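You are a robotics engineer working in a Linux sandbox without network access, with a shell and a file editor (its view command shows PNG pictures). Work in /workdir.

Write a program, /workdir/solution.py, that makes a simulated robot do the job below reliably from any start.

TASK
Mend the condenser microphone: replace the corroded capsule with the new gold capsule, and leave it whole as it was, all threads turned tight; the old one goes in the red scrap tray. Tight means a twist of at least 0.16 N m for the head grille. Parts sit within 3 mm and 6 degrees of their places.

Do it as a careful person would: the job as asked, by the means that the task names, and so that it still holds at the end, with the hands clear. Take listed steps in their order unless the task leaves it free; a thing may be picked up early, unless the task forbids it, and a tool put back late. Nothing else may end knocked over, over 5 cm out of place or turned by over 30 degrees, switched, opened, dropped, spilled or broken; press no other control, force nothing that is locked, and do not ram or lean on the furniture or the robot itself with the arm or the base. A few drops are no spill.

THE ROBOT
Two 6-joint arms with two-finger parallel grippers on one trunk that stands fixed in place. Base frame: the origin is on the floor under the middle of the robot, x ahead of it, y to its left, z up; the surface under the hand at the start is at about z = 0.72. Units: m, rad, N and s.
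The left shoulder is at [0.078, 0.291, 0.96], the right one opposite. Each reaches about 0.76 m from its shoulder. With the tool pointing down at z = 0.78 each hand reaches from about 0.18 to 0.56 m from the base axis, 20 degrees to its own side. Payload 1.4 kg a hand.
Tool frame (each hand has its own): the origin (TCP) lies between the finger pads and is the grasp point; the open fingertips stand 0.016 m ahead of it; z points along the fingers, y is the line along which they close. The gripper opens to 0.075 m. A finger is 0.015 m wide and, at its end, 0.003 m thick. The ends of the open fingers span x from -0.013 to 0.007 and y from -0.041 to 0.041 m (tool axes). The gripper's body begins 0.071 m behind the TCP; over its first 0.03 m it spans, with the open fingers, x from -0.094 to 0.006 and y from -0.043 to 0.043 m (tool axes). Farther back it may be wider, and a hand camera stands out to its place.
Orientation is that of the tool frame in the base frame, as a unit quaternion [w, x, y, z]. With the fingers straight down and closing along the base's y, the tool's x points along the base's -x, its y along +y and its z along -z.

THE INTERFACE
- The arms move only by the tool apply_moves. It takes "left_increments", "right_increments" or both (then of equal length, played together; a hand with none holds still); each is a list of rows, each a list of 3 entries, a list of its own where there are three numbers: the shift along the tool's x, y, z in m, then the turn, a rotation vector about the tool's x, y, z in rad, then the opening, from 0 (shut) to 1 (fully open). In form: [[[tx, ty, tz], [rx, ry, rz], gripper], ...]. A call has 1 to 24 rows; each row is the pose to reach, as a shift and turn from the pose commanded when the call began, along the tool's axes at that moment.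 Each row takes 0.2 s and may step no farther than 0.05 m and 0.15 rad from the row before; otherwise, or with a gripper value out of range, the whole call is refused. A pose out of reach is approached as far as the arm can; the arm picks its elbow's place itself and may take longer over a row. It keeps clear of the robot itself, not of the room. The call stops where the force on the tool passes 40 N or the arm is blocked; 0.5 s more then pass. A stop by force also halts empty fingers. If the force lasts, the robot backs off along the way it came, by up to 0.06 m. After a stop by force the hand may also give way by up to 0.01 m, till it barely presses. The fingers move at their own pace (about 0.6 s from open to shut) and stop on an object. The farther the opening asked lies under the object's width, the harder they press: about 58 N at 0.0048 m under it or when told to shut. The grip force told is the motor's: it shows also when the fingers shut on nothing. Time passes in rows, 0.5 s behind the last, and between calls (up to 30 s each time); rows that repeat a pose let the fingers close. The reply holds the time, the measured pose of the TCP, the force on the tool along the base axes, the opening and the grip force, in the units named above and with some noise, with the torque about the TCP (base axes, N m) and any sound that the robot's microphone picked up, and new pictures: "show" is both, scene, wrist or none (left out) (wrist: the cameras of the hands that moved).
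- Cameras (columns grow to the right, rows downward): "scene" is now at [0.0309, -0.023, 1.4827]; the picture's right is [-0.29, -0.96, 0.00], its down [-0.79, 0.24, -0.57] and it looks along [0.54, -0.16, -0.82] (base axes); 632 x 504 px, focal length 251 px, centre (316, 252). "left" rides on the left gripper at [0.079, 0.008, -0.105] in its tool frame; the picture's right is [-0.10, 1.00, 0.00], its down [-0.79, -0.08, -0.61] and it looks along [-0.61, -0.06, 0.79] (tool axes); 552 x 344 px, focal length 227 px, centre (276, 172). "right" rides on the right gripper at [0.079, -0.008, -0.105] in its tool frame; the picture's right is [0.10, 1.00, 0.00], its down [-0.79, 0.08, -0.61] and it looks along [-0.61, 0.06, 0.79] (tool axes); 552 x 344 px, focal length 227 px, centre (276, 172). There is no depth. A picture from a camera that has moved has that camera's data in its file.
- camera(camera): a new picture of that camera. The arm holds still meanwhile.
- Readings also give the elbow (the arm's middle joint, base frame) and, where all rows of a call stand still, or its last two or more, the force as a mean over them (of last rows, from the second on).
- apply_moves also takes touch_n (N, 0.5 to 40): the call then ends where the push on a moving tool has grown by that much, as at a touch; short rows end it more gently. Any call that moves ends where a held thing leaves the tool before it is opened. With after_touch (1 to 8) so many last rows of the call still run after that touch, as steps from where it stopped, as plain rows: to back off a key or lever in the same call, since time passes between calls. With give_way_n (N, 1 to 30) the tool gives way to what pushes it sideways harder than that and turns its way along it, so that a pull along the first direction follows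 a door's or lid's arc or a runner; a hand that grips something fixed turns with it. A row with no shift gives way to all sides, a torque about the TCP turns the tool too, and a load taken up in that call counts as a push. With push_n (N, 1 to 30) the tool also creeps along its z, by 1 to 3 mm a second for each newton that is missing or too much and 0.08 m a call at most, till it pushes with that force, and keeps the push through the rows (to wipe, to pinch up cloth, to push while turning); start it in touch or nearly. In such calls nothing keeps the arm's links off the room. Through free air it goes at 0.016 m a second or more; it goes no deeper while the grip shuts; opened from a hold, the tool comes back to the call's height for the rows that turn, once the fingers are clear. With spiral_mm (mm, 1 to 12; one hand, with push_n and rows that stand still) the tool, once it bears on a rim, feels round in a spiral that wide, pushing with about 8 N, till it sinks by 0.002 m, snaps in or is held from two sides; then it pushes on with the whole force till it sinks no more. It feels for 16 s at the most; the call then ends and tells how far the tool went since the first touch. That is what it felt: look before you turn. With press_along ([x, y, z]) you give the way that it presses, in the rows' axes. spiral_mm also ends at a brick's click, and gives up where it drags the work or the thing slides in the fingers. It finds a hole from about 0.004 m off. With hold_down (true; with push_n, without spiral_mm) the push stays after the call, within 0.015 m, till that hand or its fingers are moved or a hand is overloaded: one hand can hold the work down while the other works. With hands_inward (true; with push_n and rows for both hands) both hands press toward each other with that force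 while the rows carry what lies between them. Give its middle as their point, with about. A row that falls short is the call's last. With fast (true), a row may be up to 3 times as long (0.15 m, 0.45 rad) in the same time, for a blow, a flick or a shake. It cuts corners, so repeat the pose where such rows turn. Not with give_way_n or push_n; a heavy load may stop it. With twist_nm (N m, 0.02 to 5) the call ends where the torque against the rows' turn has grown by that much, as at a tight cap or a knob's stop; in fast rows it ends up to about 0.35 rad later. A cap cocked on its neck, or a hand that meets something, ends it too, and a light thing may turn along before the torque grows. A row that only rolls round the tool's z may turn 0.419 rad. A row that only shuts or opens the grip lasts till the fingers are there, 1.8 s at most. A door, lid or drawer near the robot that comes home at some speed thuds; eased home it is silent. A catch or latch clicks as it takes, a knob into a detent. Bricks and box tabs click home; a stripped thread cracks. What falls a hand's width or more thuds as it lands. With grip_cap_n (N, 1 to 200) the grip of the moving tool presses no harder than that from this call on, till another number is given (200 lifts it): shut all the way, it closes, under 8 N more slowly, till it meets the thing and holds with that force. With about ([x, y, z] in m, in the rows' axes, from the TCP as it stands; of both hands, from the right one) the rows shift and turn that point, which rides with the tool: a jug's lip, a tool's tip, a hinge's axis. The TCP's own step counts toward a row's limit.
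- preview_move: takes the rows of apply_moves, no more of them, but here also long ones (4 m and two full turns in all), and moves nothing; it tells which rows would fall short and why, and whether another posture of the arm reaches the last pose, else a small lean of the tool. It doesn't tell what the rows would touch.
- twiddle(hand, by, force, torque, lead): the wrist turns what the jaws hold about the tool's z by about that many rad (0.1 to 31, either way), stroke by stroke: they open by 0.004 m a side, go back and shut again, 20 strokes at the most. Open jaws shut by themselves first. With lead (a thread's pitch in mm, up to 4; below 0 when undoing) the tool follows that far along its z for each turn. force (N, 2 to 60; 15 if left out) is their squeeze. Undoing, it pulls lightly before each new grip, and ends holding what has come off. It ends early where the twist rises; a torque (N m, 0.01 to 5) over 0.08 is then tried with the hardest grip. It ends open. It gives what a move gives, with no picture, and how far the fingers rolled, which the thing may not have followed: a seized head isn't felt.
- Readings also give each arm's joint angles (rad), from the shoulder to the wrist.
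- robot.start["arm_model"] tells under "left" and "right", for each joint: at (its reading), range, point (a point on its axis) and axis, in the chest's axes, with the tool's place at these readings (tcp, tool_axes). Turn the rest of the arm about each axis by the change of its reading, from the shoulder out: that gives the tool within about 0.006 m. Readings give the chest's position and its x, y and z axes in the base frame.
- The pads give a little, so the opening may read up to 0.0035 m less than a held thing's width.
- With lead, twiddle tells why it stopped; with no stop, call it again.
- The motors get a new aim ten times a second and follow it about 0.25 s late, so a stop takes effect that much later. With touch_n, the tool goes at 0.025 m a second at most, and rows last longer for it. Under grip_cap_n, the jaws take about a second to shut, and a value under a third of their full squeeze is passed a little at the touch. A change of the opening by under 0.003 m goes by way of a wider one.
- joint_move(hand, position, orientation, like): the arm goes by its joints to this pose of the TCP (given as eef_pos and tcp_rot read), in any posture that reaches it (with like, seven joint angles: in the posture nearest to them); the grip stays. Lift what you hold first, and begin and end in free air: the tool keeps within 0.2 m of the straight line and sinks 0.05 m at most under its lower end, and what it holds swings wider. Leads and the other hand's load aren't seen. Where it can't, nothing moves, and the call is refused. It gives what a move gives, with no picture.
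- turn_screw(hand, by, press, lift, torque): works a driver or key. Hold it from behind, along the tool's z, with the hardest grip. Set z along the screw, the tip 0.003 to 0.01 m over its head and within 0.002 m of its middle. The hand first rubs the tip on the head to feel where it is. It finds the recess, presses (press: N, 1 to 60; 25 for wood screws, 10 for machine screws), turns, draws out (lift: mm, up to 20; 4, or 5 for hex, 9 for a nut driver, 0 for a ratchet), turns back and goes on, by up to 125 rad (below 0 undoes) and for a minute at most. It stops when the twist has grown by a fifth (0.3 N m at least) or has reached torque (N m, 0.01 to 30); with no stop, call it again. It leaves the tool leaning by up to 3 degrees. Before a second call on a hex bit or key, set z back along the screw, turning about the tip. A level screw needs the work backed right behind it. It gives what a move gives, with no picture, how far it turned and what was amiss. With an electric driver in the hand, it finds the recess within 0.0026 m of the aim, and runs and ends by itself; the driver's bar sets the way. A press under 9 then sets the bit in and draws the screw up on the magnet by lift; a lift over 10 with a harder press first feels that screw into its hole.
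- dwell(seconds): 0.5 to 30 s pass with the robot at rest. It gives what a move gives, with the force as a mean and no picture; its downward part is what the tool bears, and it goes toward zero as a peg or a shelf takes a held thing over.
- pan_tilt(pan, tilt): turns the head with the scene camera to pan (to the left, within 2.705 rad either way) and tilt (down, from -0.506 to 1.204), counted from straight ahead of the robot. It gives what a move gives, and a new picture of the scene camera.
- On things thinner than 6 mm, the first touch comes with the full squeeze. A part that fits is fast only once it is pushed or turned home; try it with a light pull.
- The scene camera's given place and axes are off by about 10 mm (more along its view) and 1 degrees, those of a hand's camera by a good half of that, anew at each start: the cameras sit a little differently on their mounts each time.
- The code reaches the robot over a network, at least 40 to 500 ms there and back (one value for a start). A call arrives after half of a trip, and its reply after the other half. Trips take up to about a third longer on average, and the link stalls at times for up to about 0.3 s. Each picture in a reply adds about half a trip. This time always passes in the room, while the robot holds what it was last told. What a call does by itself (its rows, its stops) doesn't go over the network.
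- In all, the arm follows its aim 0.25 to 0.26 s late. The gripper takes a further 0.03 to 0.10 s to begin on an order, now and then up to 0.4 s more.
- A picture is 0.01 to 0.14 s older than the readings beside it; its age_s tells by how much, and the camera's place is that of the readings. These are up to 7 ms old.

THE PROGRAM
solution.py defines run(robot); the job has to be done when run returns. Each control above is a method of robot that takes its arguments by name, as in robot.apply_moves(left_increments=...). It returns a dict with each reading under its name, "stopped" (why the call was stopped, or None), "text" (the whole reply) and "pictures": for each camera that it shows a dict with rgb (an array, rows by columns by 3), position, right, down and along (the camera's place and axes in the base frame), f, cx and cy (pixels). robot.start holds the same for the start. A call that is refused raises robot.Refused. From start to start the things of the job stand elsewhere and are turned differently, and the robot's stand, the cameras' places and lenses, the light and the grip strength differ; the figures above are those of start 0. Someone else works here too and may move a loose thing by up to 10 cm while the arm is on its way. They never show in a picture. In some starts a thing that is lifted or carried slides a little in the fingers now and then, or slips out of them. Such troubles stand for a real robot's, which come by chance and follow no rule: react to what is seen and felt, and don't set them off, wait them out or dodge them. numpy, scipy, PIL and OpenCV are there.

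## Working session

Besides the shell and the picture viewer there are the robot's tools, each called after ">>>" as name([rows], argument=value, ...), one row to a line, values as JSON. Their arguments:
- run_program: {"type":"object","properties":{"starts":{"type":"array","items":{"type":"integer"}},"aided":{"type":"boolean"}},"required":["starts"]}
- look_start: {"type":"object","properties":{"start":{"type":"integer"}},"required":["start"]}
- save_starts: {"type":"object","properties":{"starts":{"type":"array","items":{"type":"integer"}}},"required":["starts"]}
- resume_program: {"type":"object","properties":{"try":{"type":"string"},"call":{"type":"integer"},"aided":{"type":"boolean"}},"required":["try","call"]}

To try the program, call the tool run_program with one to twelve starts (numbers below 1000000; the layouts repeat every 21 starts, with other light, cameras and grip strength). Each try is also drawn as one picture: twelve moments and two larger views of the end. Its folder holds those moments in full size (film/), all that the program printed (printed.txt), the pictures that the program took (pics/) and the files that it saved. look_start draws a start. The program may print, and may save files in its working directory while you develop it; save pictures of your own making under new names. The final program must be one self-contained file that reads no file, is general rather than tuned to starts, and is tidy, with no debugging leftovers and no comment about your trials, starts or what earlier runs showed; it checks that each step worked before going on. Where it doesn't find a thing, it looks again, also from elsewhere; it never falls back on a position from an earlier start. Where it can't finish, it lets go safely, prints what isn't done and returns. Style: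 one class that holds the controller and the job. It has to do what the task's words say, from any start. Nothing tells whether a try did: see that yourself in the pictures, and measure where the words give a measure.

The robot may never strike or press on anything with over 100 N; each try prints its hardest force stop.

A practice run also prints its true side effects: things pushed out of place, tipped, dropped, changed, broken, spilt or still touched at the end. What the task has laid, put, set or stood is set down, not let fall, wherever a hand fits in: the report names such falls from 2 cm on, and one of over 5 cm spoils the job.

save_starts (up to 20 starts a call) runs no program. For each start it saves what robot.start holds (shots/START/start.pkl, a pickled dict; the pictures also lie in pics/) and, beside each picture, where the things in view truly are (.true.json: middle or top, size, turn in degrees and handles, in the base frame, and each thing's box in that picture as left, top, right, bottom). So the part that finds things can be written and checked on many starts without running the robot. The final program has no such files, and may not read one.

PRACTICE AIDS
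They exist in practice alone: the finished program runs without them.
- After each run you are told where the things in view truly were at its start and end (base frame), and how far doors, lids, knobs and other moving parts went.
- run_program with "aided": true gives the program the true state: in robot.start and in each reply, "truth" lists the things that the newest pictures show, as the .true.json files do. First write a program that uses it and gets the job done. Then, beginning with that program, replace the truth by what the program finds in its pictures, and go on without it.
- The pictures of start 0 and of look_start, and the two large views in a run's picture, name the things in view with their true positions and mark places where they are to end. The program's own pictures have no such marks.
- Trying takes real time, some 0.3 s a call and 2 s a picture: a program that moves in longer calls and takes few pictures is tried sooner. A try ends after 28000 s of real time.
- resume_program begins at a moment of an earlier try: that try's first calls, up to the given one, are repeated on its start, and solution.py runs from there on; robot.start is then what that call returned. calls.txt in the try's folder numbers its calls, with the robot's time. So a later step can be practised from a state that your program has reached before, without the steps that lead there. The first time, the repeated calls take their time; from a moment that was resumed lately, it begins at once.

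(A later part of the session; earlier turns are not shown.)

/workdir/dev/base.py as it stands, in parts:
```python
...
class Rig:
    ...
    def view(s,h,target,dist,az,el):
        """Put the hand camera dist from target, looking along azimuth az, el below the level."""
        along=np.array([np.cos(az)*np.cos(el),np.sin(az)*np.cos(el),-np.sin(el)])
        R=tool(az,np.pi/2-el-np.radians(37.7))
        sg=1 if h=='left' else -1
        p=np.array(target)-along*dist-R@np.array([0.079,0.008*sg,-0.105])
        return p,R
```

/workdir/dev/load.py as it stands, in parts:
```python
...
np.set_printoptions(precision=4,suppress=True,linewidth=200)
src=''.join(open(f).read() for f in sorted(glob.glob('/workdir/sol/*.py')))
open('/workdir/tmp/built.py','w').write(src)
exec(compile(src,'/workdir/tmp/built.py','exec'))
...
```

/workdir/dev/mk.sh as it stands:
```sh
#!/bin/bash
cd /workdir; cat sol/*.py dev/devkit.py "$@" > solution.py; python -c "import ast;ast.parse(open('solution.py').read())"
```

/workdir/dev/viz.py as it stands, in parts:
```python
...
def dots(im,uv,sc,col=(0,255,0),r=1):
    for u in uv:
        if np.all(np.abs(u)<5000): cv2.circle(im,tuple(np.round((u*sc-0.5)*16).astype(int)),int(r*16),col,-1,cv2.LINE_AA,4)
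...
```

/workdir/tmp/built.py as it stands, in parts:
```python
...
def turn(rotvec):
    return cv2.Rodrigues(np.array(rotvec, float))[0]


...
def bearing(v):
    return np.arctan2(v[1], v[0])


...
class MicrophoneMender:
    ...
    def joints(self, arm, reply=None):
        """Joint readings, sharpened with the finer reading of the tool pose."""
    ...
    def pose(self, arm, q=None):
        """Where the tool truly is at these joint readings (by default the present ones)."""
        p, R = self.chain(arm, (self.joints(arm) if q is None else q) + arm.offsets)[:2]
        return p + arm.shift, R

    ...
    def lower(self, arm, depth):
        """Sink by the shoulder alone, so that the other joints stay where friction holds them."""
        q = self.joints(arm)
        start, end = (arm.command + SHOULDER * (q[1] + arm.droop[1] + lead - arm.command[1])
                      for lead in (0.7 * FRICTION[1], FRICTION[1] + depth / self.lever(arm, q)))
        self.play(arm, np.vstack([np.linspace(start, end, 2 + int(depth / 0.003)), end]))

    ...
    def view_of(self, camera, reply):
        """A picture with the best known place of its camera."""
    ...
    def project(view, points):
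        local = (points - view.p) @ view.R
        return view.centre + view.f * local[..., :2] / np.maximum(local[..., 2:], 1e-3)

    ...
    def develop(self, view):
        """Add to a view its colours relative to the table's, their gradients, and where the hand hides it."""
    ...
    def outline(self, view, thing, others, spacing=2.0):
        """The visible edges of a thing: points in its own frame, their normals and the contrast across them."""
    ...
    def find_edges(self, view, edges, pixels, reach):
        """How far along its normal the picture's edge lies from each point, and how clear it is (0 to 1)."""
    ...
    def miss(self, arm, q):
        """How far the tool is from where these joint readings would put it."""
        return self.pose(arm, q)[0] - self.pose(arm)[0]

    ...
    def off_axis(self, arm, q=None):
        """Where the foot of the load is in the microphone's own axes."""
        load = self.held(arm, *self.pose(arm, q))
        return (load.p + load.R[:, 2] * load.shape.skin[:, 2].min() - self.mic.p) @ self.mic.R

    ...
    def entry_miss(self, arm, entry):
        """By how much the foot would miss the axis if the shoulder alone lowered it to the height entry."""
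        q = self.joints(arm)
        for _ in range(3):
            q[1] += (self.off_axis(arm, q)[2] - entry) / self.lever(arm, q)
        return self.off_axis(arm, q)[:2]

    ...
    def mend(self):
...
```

```bash
cd /workdir; df -h . | tail -1; du -sh runs; ls runs/019_start0; cat dev/viz.py dev/sv.py dev/mont.py dev/crop.py; python - <<'E'
import pickle
L=pickle.load(open('runs/019_start0/log.pkl','rb'))
r=L[3][2]; print(r.keys()); print(r['text']); 
for t in L[-1][2]['truth']: print(t)
E
```

```text
/dev/vda        252G  2.3G   79G   3% /
682M	runs
base.pkl
calls.txt
dev.txt
film
film.png
log.pkl
notes.pkl
pics
printed.txt
solution.py
import numpy as np, cv2, pickle
from scipy.spatial.transform import Rotation as Rot
def camR(p): return np.array([p['right'],p['down'],p['along']]).T
def proj(p,X,pos=None,R=None):
    pos=p['position'] if pos is None else pos; R=camR(p) if R is None else R
    c=(np.asarray(X)-pos)@R
    return np.stack([p['cx']+p['f']*c[...,0]/c[...,2],p['cy']+p['f']*c[...,1]/c[...,2]],-1)
def ring(c,r,n=60,ax=(0,0,1)):
    ax=np.array(ax,float); u=np.cross(ax,[0.3,0.1,0.9]); u/=np.linalg.norm(u); v=np.cross(ax,u)
    t=np.linspace(0,2*np.pi,n); return np.array(c)+r*(np.outer(np.cos(t),u)+np.outer(np.sin(t),v))
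def canvas(p,sc): return cv2.resize(np.ascontiguousarray(p['rgb'][...,::-1]),None,fx=sc,fy=sc,interpolation=cv2.INTER_CUBIC)
def line(im,uv,sc,col=(0,255,0)): cv2.polylines(im,[np.round((uv*sc-0.5)*16).astype(np.int32)],False,col,1,cv2.LINE_AA,4)
def dots(im,uv,sc,col=(0,255,0),r=1):
    for u in uv:
        if np.all(np.abs(u)<5000): cv2.circle(im,tuple(np.round((u*sc-0.5)*16).astype(int)),int(r*16),col,-1,cv2.LINE_AA,4)
def sheet(ims,cols,out):
    h=max(i.shape[0] for i in ims);w=max(i.shape[1] for i in ims)
    W=np.zeros((h*((len(ims)+cols-1)//cols),w*cols,3),np.uint8)
    for i,im in enumerate(ims): W[h*(i//cols):h*(i//cols)+im.shape[0],w*(i%cols):w*(i%cols)+im.shape[1]]=im
    cv2.imwrite(out,W)
def pics(run,cam=None):
    L=pickle.load(open(f'{run}/log.pkl','rb'))
    return [(i,c,p,r) for i,(n,k,r) in enumerate(L) for c,p in (r.get('pictures') or {}).items() if cam is None or c in cam]
import sys; sys.path.insert(0,'dev')
from data import *
import glob
SV=sorted(glob.glob('runs/019_*'),key=lambda r:int(r.split('start')[1]))
def survey(r):
    m,V=views_of(r[5:]); V=[v for k,v in V.items() if k>0]
    T={}
    for v in V: T.update(v.truth)
    for v in V: m.develop(v)
    return m,V,T
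import sys,glob
from PIL import Image,ImageDraw
# usage: mont.py rundir out scale cols names...
d,out,sc,cols=sys.argv[1],sys.argv[2],float(sys.argv[3]),int(sys.argv[4])
fs=[]
for n in sys.argv[5:]: fs+=sorted(glob.glob(f'{d}/pics/{n}.png'))
ims=[]
for f in fs:
    im=Image.open(f).convert('RGB')
    if 'scene' not in f: im=im.rotate(180)
    im=im.resize((int(im.width*sc),int(im.height*sc)),Image.LANCZOS); ImageDraw.Draw(im).text((3,3),f.split('/')[-1],fill=(0,255,0)); ims.append(im)
w=max(i.width for i in ims);h=max(i.height for i in ims)
W=Image.new('RGB',(w*cols,h*((len(ims)+cols-1)//cols)))
for i,im in enumerate(ims): W.paste(im,(w*(i%cols),h*(i//cols)))
W.save(out)
# usage: crop.py RUN out scale cols halfw halfh calls...   crops around TCP (hand pictures, upright)
import sys; sys.path.insert(0,'dev')
from viz import *
run,out,sc,cols,hw,hh=sys.argv[1],sys.argv[2],float(sys.argv[3]),int(sys.argv[4]),int(sys.argv[5]),int(sys.argv[6])
L=pickle.load(open(f'{run}/log.pkl','rb')); base=pickle.load(open(f'{run}/base.pkl','rb'))
want=[int(x) for x in sys.argv[7:]]; ims=[]
for i,x in enumerate(L):
    for c,p in (x[2].get('pictures') or {}).items():
        if c=='scene' or (want and i+base not in want) or (not want and i==0): continue
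        im=p['rgb'][::-1,::-1,::-1]; v=min(195,344-hh)
        im=np.ascontiguousarray(im[max(0,v-hh):v+hh,276-hw:276+hw]); im=np.clip(255*(im/255.)**0.8,0,255).astype(np.uint8)
        im=cv2.resize(im,None,fx=sc,fy=sc,interpolation=cv2.INTER_CUBIC); cv2.putText(im,str(i+base),(3,14),0,0.5,(0,255,0),1); ims.append(im)
sheet(ims,cols,out)
dict_keys(['stopped', 'text', 'time', 'left_eef_pos', 'left_tcp_rot', 'left_contact_force', 'left_mean force', 'left_torque', 'left_width', 'left_gripper_force', 'left_joint angles', 'left_elbow', 'right_eef_pos', 'right_tcp_rot', 'right_contact_force', 'right_mean force', 'right_torque', 'right_width', 'right_gripper_force', 'right_joint angles', 'right_elbow', "left joints allow a turn about the tool's z of", 'chest position', 'chest axes', 'head pan, tilt', 'truth', 'pictures'])
time: 9.3
left_eef_pos: [0.2923, 0.0559, 0.9868]
left_tcp_rot: [0.232, 0.153, 0.96, -0.034]
left_contact_force: [-1.5, 2.5, -1.3]
left_mean force: [-1.34, 2.85, -1.56]
left_torque: [0.04, 0.09, -0.05]
left_width: 0.075
left_gripper_force: 0.1
left_joint angles: [0.871, 0.016, 0.0, 1.799, 0.92, 1.819, 0.503]
left_elbow: [0.076, 0.2809, 1.2239]
right_eef_pos: [0.2468, -0.4199, 0.9786]
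right_tcp_rot: [0.083, 0.006, 0.997, -0.001]
right_contact_force: [2.9, -0.5, 1.7]
right_mean force: [2.94, -0.97, 1.67]
right_torque: [0.0, 0.11, -0.05]
right_width: 0.075
right_gripper_force: 0.1
right_joint angles: [-0.534, -0.18, 0.0, 1.977, 1.199, 1.489, -0.517]
right_elbow: [0.0369, -0.286, 1.2199]
left joints allow a turn about the tool's z of: [2.618, -1.571]
chest position: [0.0001, 0.0, 0.9599]
chest axes: [[1.0, 0.0, 0.0], [0.0, 1.0, 0.0], [0.0, 0.0, 1.0]]
head pan, tilt: [-0.29, 0.967]
{'name': 'microphone body', 'centre': [0.328, 0.123, 0.777], 'size': [0.092, 0.092, 0.113], 'yaw': -42.0, 'tilt': 0, 'foot_top_z': [0.72, 0.833]}
{'name': 'gold capsule', 'centre': [0.444, 0.087, 0.744], 'size': [0.034, 0.02, 0.049], 'yaw': -42.0, 'tilt': 0, 'foot_top_z': [0.72, 0.769]}
{'name': 'head grille', 'centre': [0.328, 0.123, 0.852], 'size': [0.054, 0.054, 0.067], 'yaw': -42.0, 'tilt': 0, 'foot_top_z': [0.818, 0.885]}
{'name': 'red scrap tray', 'top': [0.437, -0.241, 0.724], 'size': [0.12, 0.1], 'yaw': -109.0}
{'name': 'capsule holder', 'centre': [0.439, 0.299, 0.729], 'size': [0.07, 0.06, 0.019], 'yaw': -61.0, 'tilt': 0, 'foot_top_z': [0.72, 0.739]}
{'name': 'red scrap tray', 'centre': [0.437, -0.241, 0.732], 'size': [0.13, 0.11, 0.025], 'yaw': -109.0, 'tilt': 0, 'foot_top_z': [0.72, 0.745]}
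{'name': 'yellow jack plug', 'centre': [0.558, 0.34, 0.727], 'size': [0.014, 0.014, 0.075], 'yaw': -180.0, 'tilt': 90, 'foot_top_z': [0.72, 0.734]}
{'name': 'yellow session lead', 'centre': [0.575, 0.475, 0.723], 'corners': [[0.592, 0.375, 0.727], [0.598, 0.554, 0.722], [0.559, 0.555, 0.722], [0.558, 0.375, 0.727]], 'top_z': 0.727}
{'name': 'yellow jack plug', 'centre': [0.592, 0.34, 0.727], 'size': [0.014, 0.014, 0.075], 'yaw': 180.0, 'tilt': 90, 'foot_top_z': [0.72, 0.734]}
```

```bash
cd /workdir; cp dev/devkit.py dev/devkit_old.py; cat > dev/devkit.py <<'E'

import pickle, time, traceback
np.set_printoptions(precision=4,suppress=True,linewidth=220)
TN={'microphone':('microphone body',0.0565),'grille':('head grille',0.0),'corroded capsule':('corroded capsule',-0.0075),'gold capsule':('gold capsule',-0.0075)}
class Dev(MicrophoneMender):
    def __init__(s,robot,resume=None,out=None):
        resume=resume or globals().get('RESUME')
        s._base=resume['call'] if resume else 0; s._log=[['start',{},robot.start]]; s._out=out or open('dev.txt','w'); s._snaps={}; s._depth=0; s._t0=time.process_time()
        s._resumed=bool(resume)
        if resume:
            s.__dict__.update(pickle.loads(resume['state'])); s.robot=robot; s.state=robot.start
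        else: super().__init__(robot)
    def n(s): return s._base+len(s._log)-1
    def snap(s): s._snaps.setdefault(s.n(),pickle.dumps({k:v for k,v in s.__dict__.items() if k not in ('robot','state') and not k.startswith('_')}))
    def say(s,*a): print(f'[{s.n()} t={s.state["time"]:.0f}]'+' '*s._depth,*a,file=s._out); s._out.flush()
    def call(s,name,**k):
        r=super().call(name,**k)
        s._log.append([name,k,r])
        x=[l for l in r['text'].split('\n') if not l.startswith(('left_','right_','chest','head pan','time')) and l.strip() and 'picture' not in l.lower() and 'joints allow' not in l]
        if x: s.say('>',name,' | '.join(x)[:300])
        return r
    def rep(s,arm,tag=''):
        h=arm.side; r=s.state; p,R=s.pose(arm)
        s.say(tag,'p',p,'z',R[:,2].round(3),'dq',((arm.command-s.joints(arm))*1000).round().astype(int),'roll',round(s.joints(arm)[5],3),'F',r[h+'_contact_force'],'w',r[h+'_width'])
    def truth(s,name,fresh=False):
        for _,_,r in reversed(s._log):
            for t in r.get('truth',[]) or []:
                if t['name']==name and 'centre' in t: return t
            if fresh and r.get('pictures'): return None
    def vs(s,name,p,R):
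        tn,h=TN[name]; t=s.truth(tn,True)
        if not t: return 'notruth'
        return f"T{t['centre']} y{t['yaw']} t{t['tilt']} d{((p+R[:,2]*h-t['centre'])*1000).round(1)} yaw{np.degrees(bearing(R[:,0])):.0f} tilt{np.degrees(np.arccos(np.clip(R[2,2],-1,1))):.1f}"
    def save(s):
        s.snap(); pickle.dump(dict(base=s._base,log=s._log,snaps=s._snaps),open('log.pkl','wb'))
    def survey(s):
        if s._resumed: return
        super().survey(); s.say('SURVEY',s.level,'mic',s.vs('microphone',s.mic.p,s.mic.R),'gold',s.gold.p,'tray',s.tray.p,'cpu',round(time.process_time()-s._t0))
    def advance(s):
        s.snap(); s.say('== ADVANCE',[(t.name[:4],t.on,t.home) for t in s.things],'cpu',round(time.process_time()-s._t0))
        try: super().advance()
        except s.Trouble as e: s.say('!!',type(e).__name__,e); raise
    def fit(s,*a,**k):
        f=super().fit(*a,**k); s.__dict__.setdefault('_fits',[]).append(f.support); return f
    def sup(s): 
        x=np.round(s.__dict__.get('_fits',[]),2); s._fits=[]; return f'sup {x.max():.2f}' if len(x) else 'sup -'
    def track(s,thing,view):
        s.sup(); b=thing.p; r=super().track(thing,view); s.say('track',thing.name,r,s.sup(),'moved',((thing.p-b)*1000).round(1),s.vs(thing.name,thing.p,thing.R)); return r
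    def track_rider(s,thing,view):
        s.sup(); r=super().track_rider(thing,view); s.say('rider',thing.name,r,s.sup(),'rel',((thing.p-s.mic.p)@s.mic.R*1000).round(1),s.vs(thing.name,thing.p,thing.R)); return r
    def gauge_hold(s,arm,view):
        s.sup(); super().gauge_hold(arm,view); l=view.load[0]; s.say('hold',arm.load.name,s.sup(),(arm.hold.p*1000).round(1),'up',arm.hold.R[:,2].round(3),s.vs(arm.load.name,l.p,l.R))
    def search(s,thing,views,near=None):
        r=super().search(thing,views,near); s.say('search',thing.name,len(views),r and (round(r.score,2),r.p,s.vs(thing.name,r.p,r.R))); return r
    def read_badge(s,view):
        r=super().read_badge(view); s.say('badge',None if r is None else round(np.degrees(r))); return r
    def plan(s,arm,thing,goals,pose=None):
        t=time.process_time(); r=super().plan(arm,thing,goals,pose)
        if pose is None and goals.__name__!='there': s.say('plan',arm.side,thing.name,goals.__name__,r and (round(r.cost,2),r.hold.p,r.hold.R[:,2].round(2)),f'{time.process_time()-t:.1f}s')
        return r
def _trace(name,after):
    f=getattr(MicrophoneMender,name,None)
    if f is None: return
    def g(s,*a,**k):
        d=[x.side if hasattr(x,'side') else x.name if hasattr(x,'name') else round(x,4) if isinstance(x,float) else x if isinstance(x,(int,str)) else '' for x in a]
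        if not after: s.say(name,*d)
        s._depth+=1
        try: r=f(s,*a,**k)
        finally: s._depth-=1
        arm=a[0] if a and hasattr(a[0],'side') else None
        if after and arm:
            x=''
            if name in('trim','lower','wiggle','press','line_up') and arm.load and s.mic.p is not None and np.linalg.norm(s.off_axis(arm)[:2])<0.02: x=f'foot {(s.off_axis(arm)*1000).round(1)}'
            if name=='trim': x+=f' miss {(s.entry_miss(arm,a[1])*1000).round(2)}'
            if name=='settle': x=f'miss {(s.miss(arm,a[1])*1000).round(1)}'
            s.rep(arm,f"{name} {' '.join(map(str,d[1:]))} {x} {'' if r is None or isinstance(r,dict) else r}")
        elif after: s.say(name,*d,'->',r)
        return r
    setattr(Dev,name,g)
for _n in 'pick set_down scrap plug_in put_on unscrew screw_down straddle find take_over land enter stand_clear plan_halfway approach_mic'.split(): _trace(_n,False)
for _n in 'go come_down lift settle grasp lower press wiggle trim roll comes_free tighten let_go search_tray lies_in_tray'.split(): _trace(_n,True)
def run(robot):
    s=Dev(robot)
    try: experiment(s)
    except Exception:
        s.say(traceback.format_exc()); print('EXC',traceback.format_exc()[-600:])
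    finally: s.say('END cpu',round(time.process_time()-s._t0)); s.save()
E
cat > dev/job.py <<'E'
def experiment(s):
    s.mend()
E
cat > dev/res.py <<'E'
# usage: res.py RUN CALL  -> tmp/resume.py
import sys,pickle
run,n=sys.argv[1],int(sys.argv[2])
D=pickle.load(open(f'{run}/log.pkl','rb')); print(sorted(D['snaps']))
open('tmp/resume.py','w').write(f"\nRESUME=dict(call={n},state={D['snaps'][n]!r})\n")
E
cat > dev/replay.py <<'E'
import glob,sys,pickle,os,numpy as np
sys.path.insert(0,'/workdir/dev')
import viz
src=''.join(open(f).read() for f in sorted(glob.glob('/workdir/sol/*.py')))+open('/workdir/dev/devkit.py').read()
open('/workdir/tmp/built.py','w').write(src)
exec(compile(src,'/workdir/tmp/built.py','exec'))
class Done(Exception): pass
class Replay:
    class Refused(Exception): pass
    def __init__(s,D,n,until): s.D=D; s.i=n-D['base']; s.start=D['log'][s.i][2]; s.until=until
    def __getattr__(s,name):
        def f(**k):
            s.i+=1
            if s.i>=len(s.D['log']) or s.i+s.D['base']>s.until: raise Done()
            e=s.D['log'][s.i]
            if e[0]!=name or e[1].get('show')!=k.get('show'): print('REPLAY DIVERGES at',s.i+s.D['base']); raise Done()
            return e[2]
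        return f
def load(run): return pickle.load(open(f'/workdir/runs/{run}/log.pkl','rb'))
def at(run,n,until=10**9,out=sys.stdout):
    D=load(run) if isinstance(run,str) else run
    if n==0: return Dev(Replay(D,0,until),out=out)
    return Dev(Replay(D,n,until),dict(call=n,state=D['snaps'][n]),out=out)
def upto(run,n,quiet=True):
    """state just as call n returned (and all computing after it done)"""
    D=load(run) if isinstance(run,str) else run
    k=max([c for c in D['snaps'] if c<n] or [0]); s=at(D,k,n,open(os.devnull,'w') if quiet else sys.stdout)
    try: s.mend()
    except Done: pass
    s._out=sys.stdout; s._depth=0
    return s
def view_at(s,D,n):
    r=D['log'][n-D['base']][2]; cam=[c for c in r['pictures'] if c!='scene'][0]
    v=s.develop(s.view_of(cam,r)); v.truth={t['name']:t for t in r.get('truth',[]) or [] if 'centre' in t}; return v
def up(view,sc,gamma=0.8):
    im=np.clip(255*(view.rgb[...,::-1]/255.)**gamma,0,255).astype(np.uint8)
    return cv2.resize(im,None,fx=sc,fy=sc,interpolation=cv2.INTER_CUBIC)
def cut(im,uv,half,sc,label=''):
    u,v=(np.array(uv)*sc).astype(int); h=int(half*sc)
    im=cv2.copyMakeBorder(im,h,h,h,h,cv2.BORDER_CONSTANT); u=np.clip(u,0,im.shape[1]-2*h); v=np.clip(v,0,im.shape[0]-2*h)
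    c=np.ascontiguousarray(im[v:v+2*h,u:u+2*h][::-1,::-1]); cv2.putText(c,str(label),(3,14),0,0.5,(0,255,0),1); return c
def Rz(a): return turn([0,0,a])
def draw(m,v,things,sc=4,gamma=0.7):
    im=up(v,sc,gamma=gamma)
    for t in things:
        e=m.outline(v,t,[o for o in things if o is not t])
        if not len(e.points): continue
        px=m.project(v,t.p+e.points@t.R.T); off,cl=m.find_edges(v,e,px,2)
        ok=(cl>0.5)&(np.abs(off)<1.2)
        viz.dots(im,px[ok],sc,(0,255,0),1); viz.dots(im,px[~ok],sc,(255,0,255),1)
    return im
E
dev/mk.sh dev/job.py
```

```text
(no output)
```

>>> run_program(starts=[0,3,5,10], aided=true)

```text
start 0: the program ran to its end; ended at 652 s after 213 calls; force stops 0; side effects: none; picture: runs/020_start0/film.png
truly, at the start (base frame, m): microphone body middle [0.328, 0.123, 0.777], turned -42.0 degrees; gold capsule middle [0.444, 0.087, 0.744], turned -42.0 degrees; head grille middle [0.328, 0.123, 0.852], turned -42.0 degrees; red scrap tray top [0.437, -0.241, 0.724], turned -109.0 degrees; capsule holder middle [0.439, 0.299, 0.729], turned -61.0 degrees; red scrap tray middle [0.437, -0.241, 0.732], turned -109.0 degrees; yellow jack plug middle [0.558, 0.34, 0.727], turned -180.0 degrees; yellow jack plug middle [0.592, 0.34, 0.727], turned 180.0 degrees
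truly, at the end (base frame, m): microphone body middle [0.323, 0.118, 0.777], turned -56.0 degrees; head grille middle [0.323, 0.118, 0.852], turned 63.0 degrees; corroded capsule middle [0.464, -0.234, 0.732], turned 97.0 degrees; red scrap tray top [0.438, -0.241, 0.724], turned -109.0 degrees; capsule holder middle [0.439, 0.299, 0.729], turned -61.0 degrees; red scrap tray middle [0.438, -0.241, 0.732], turned -109.0 degrees; yellow jack plug middle [0.558, 0.34, 0.727], turned -180.0 degrees; yellow session lead middle [0.575, 0.475, 0.723]
Trying again: the corroded capsule cannot be put down as it is held.
The corroded capsule is in the scrap tray.
The gold capsule is seated.
The grille is screwed back on tight.

start 3: the program ran to its end; ended at 418 s after 149 calls; force stops 0; side effects: none; picture: runs/020_start3/film.png
truly, at the start (base frame, m): microphone body middle [0.524, 0.206, 0.777], turned -106.0 degrees; gold capsule middle [0.536, 0.419, 0.744], turned -11.0 degrees; head grille middle [0.524, 0.206, 0.852], turned -106.0 degrees; red scrap tray top [0.536, 0.058, 0.724], turned 14.0 degrees; red scrap tray middle [0.536, 0.058, 0.732], turned 14.0 degrees; capsule holder middle [0.563, 0.351, 0.729], turned -87.0 degrees
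truly, at the end (base frame, m): microphone body middle [0.524, 0.207, 0.777], turned -106.0 degrees; gold capsule middle [0.536, 0.419, 0.744], turned -11.0 degrees; head grille middle [0.354, 0.142, 0.753], turned -4.0 degrees; corroded capsule middle [0.524, 0.207, 0.85], turned -106.0 degrees; red scrap tray top [0.536, 0.058, 0.724], turned 14.0 degrees; capsule holder middle [0.563, 0.351, 0.729], turned -87.0 degrees
Trying again: the microphone is not where it was.
Trying again: the microphone is not where it was.
Trying again: the microphone is not where it was.
Trying again: the microphone is not where it was.
Trying again: the microphone is not where it was.
Trying again: the microphone is not where it was.
Trying again: the microphone is not where it was.
Trying again: the microphone is not where it was.
Trying again: the microphone is not where it was.
Trying again: the microphone is not where it was.
Trying again: the microphone is not where it was.
Not done: the corroded capsule is not in the scrap tray.
Not done: the gold capsule is not seated.
Not done: the grille is not screwed back on tight.

start 5: the program ran to its end; ended at 756 s after 236 calls; force stops 0; side effects: none; picture: runs/020_start5/film.png
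truly, at the start (base frame, m): microphone body middle [0.5, 0.049, 0.777], turned -96.0 degrees; gold capsule middle [0.478, -0.055, 0.744], turned -145.0 degrees; head grille middle [0.5, 0.049, 0.852], turned -96.0 degrees; red scrap tray top [0.479, -0.298, 0.724], turned -88.0 degrees; capsule holder middle [0.488, 0.232, 0.729], turned -102.0 degrees; red scrap tray middle [0.479, -0.298, 0.732], turned -88.0 degrees; yellow jack plug middle [0.608, 0.289, 0.727], turned 180.0 degrees
truly, at the end (base frame, m): microphone body middle [0.501, 0.048, 0.777], turned -99.0 degrees; head grille middle [0.501, 0.048, 0.852], turned -7.0 degrees; corroded capsule middle [0.479, -0.297, 0.732], turned -137.0 degrees; red scrap tray top [0.479, -0.298, 0.724], turned -88.0 degrees; red scrap tray middle [0.479, -0.298, 0.732], turned -88.0 degrees; capsule holder middle [0.488, 0.232, 0.729], turned -102.0 degrees
The corroded capsule is in the scrap tray.
The gold capsule is seated.
The grille is screwed back on tight.

start 10: the program ran to its end; ended at 395 s after 149 calls; force stops 0; side effects: none; picture: runs/020_start10/film.png
truly, at the start (base frame, m): microphone body middle [0.541, 0.224, 0.777], turned -118.0 degrees; gold capsule middle [0.503, 0.437, 0.744], turned -11.0 degrees; head grille middle [0.541, 0.224, 0.852], turned -118.0 degrees; red scrap tray top [0.445, -0.143, 0.724], turned -95.0 degrees; red scrap tray middle [0.445, -0.143, 0.732], turned -95.0 degrees; capsule holder middle [0.48, 0.385, 0.729], turned -85.0 degrees
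truly, at the end (base frame, m): microphone body middle [0.542, 0.227, 0.777], turned -114.0 degrees; gold capsule middle [0.503, 0.437, 0.744], turned -11.0 degrees; head grille middle [0.376, 0.151, 0.753], turned -34.0 degrees; corroded capsule middle [0.542, 0.227, 0.85], turned -114.0 degrees; red scrap tray top [0.445, -0.143, 0.724], turned -95.0 degrees; capsule holder middle [0.48, 0.385, 0.729], turned -85.0 degrees; red scrap tray middle [0.445, -0.143, 0.732], turned -95.0 degrees; yellow jack plug middle [0.608, 0.44, 0.727], turned -180.0 degrees
Trying again: the microphone is not where it was.
Trying again: the microphone is not where it was.
Trying again: the microphone is not where it was.
Trying again: the microphone is not where it was.
Trying again: the microphone is not where it was.
Trying again: the microphone is not where it was.
Trying again: the microphone is not where it was.
Trying again: the microphone is not where it was.
Trying again: the microphone is not where it was.
Trying again: the microphone is not where it was.
Trying again: the microphone is not where it was.
Not done: the corroded capsule is not in the scrap tray.
Not done: the gold capsule is not seated.
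Not done: the grille is not screwed back on tight.
```

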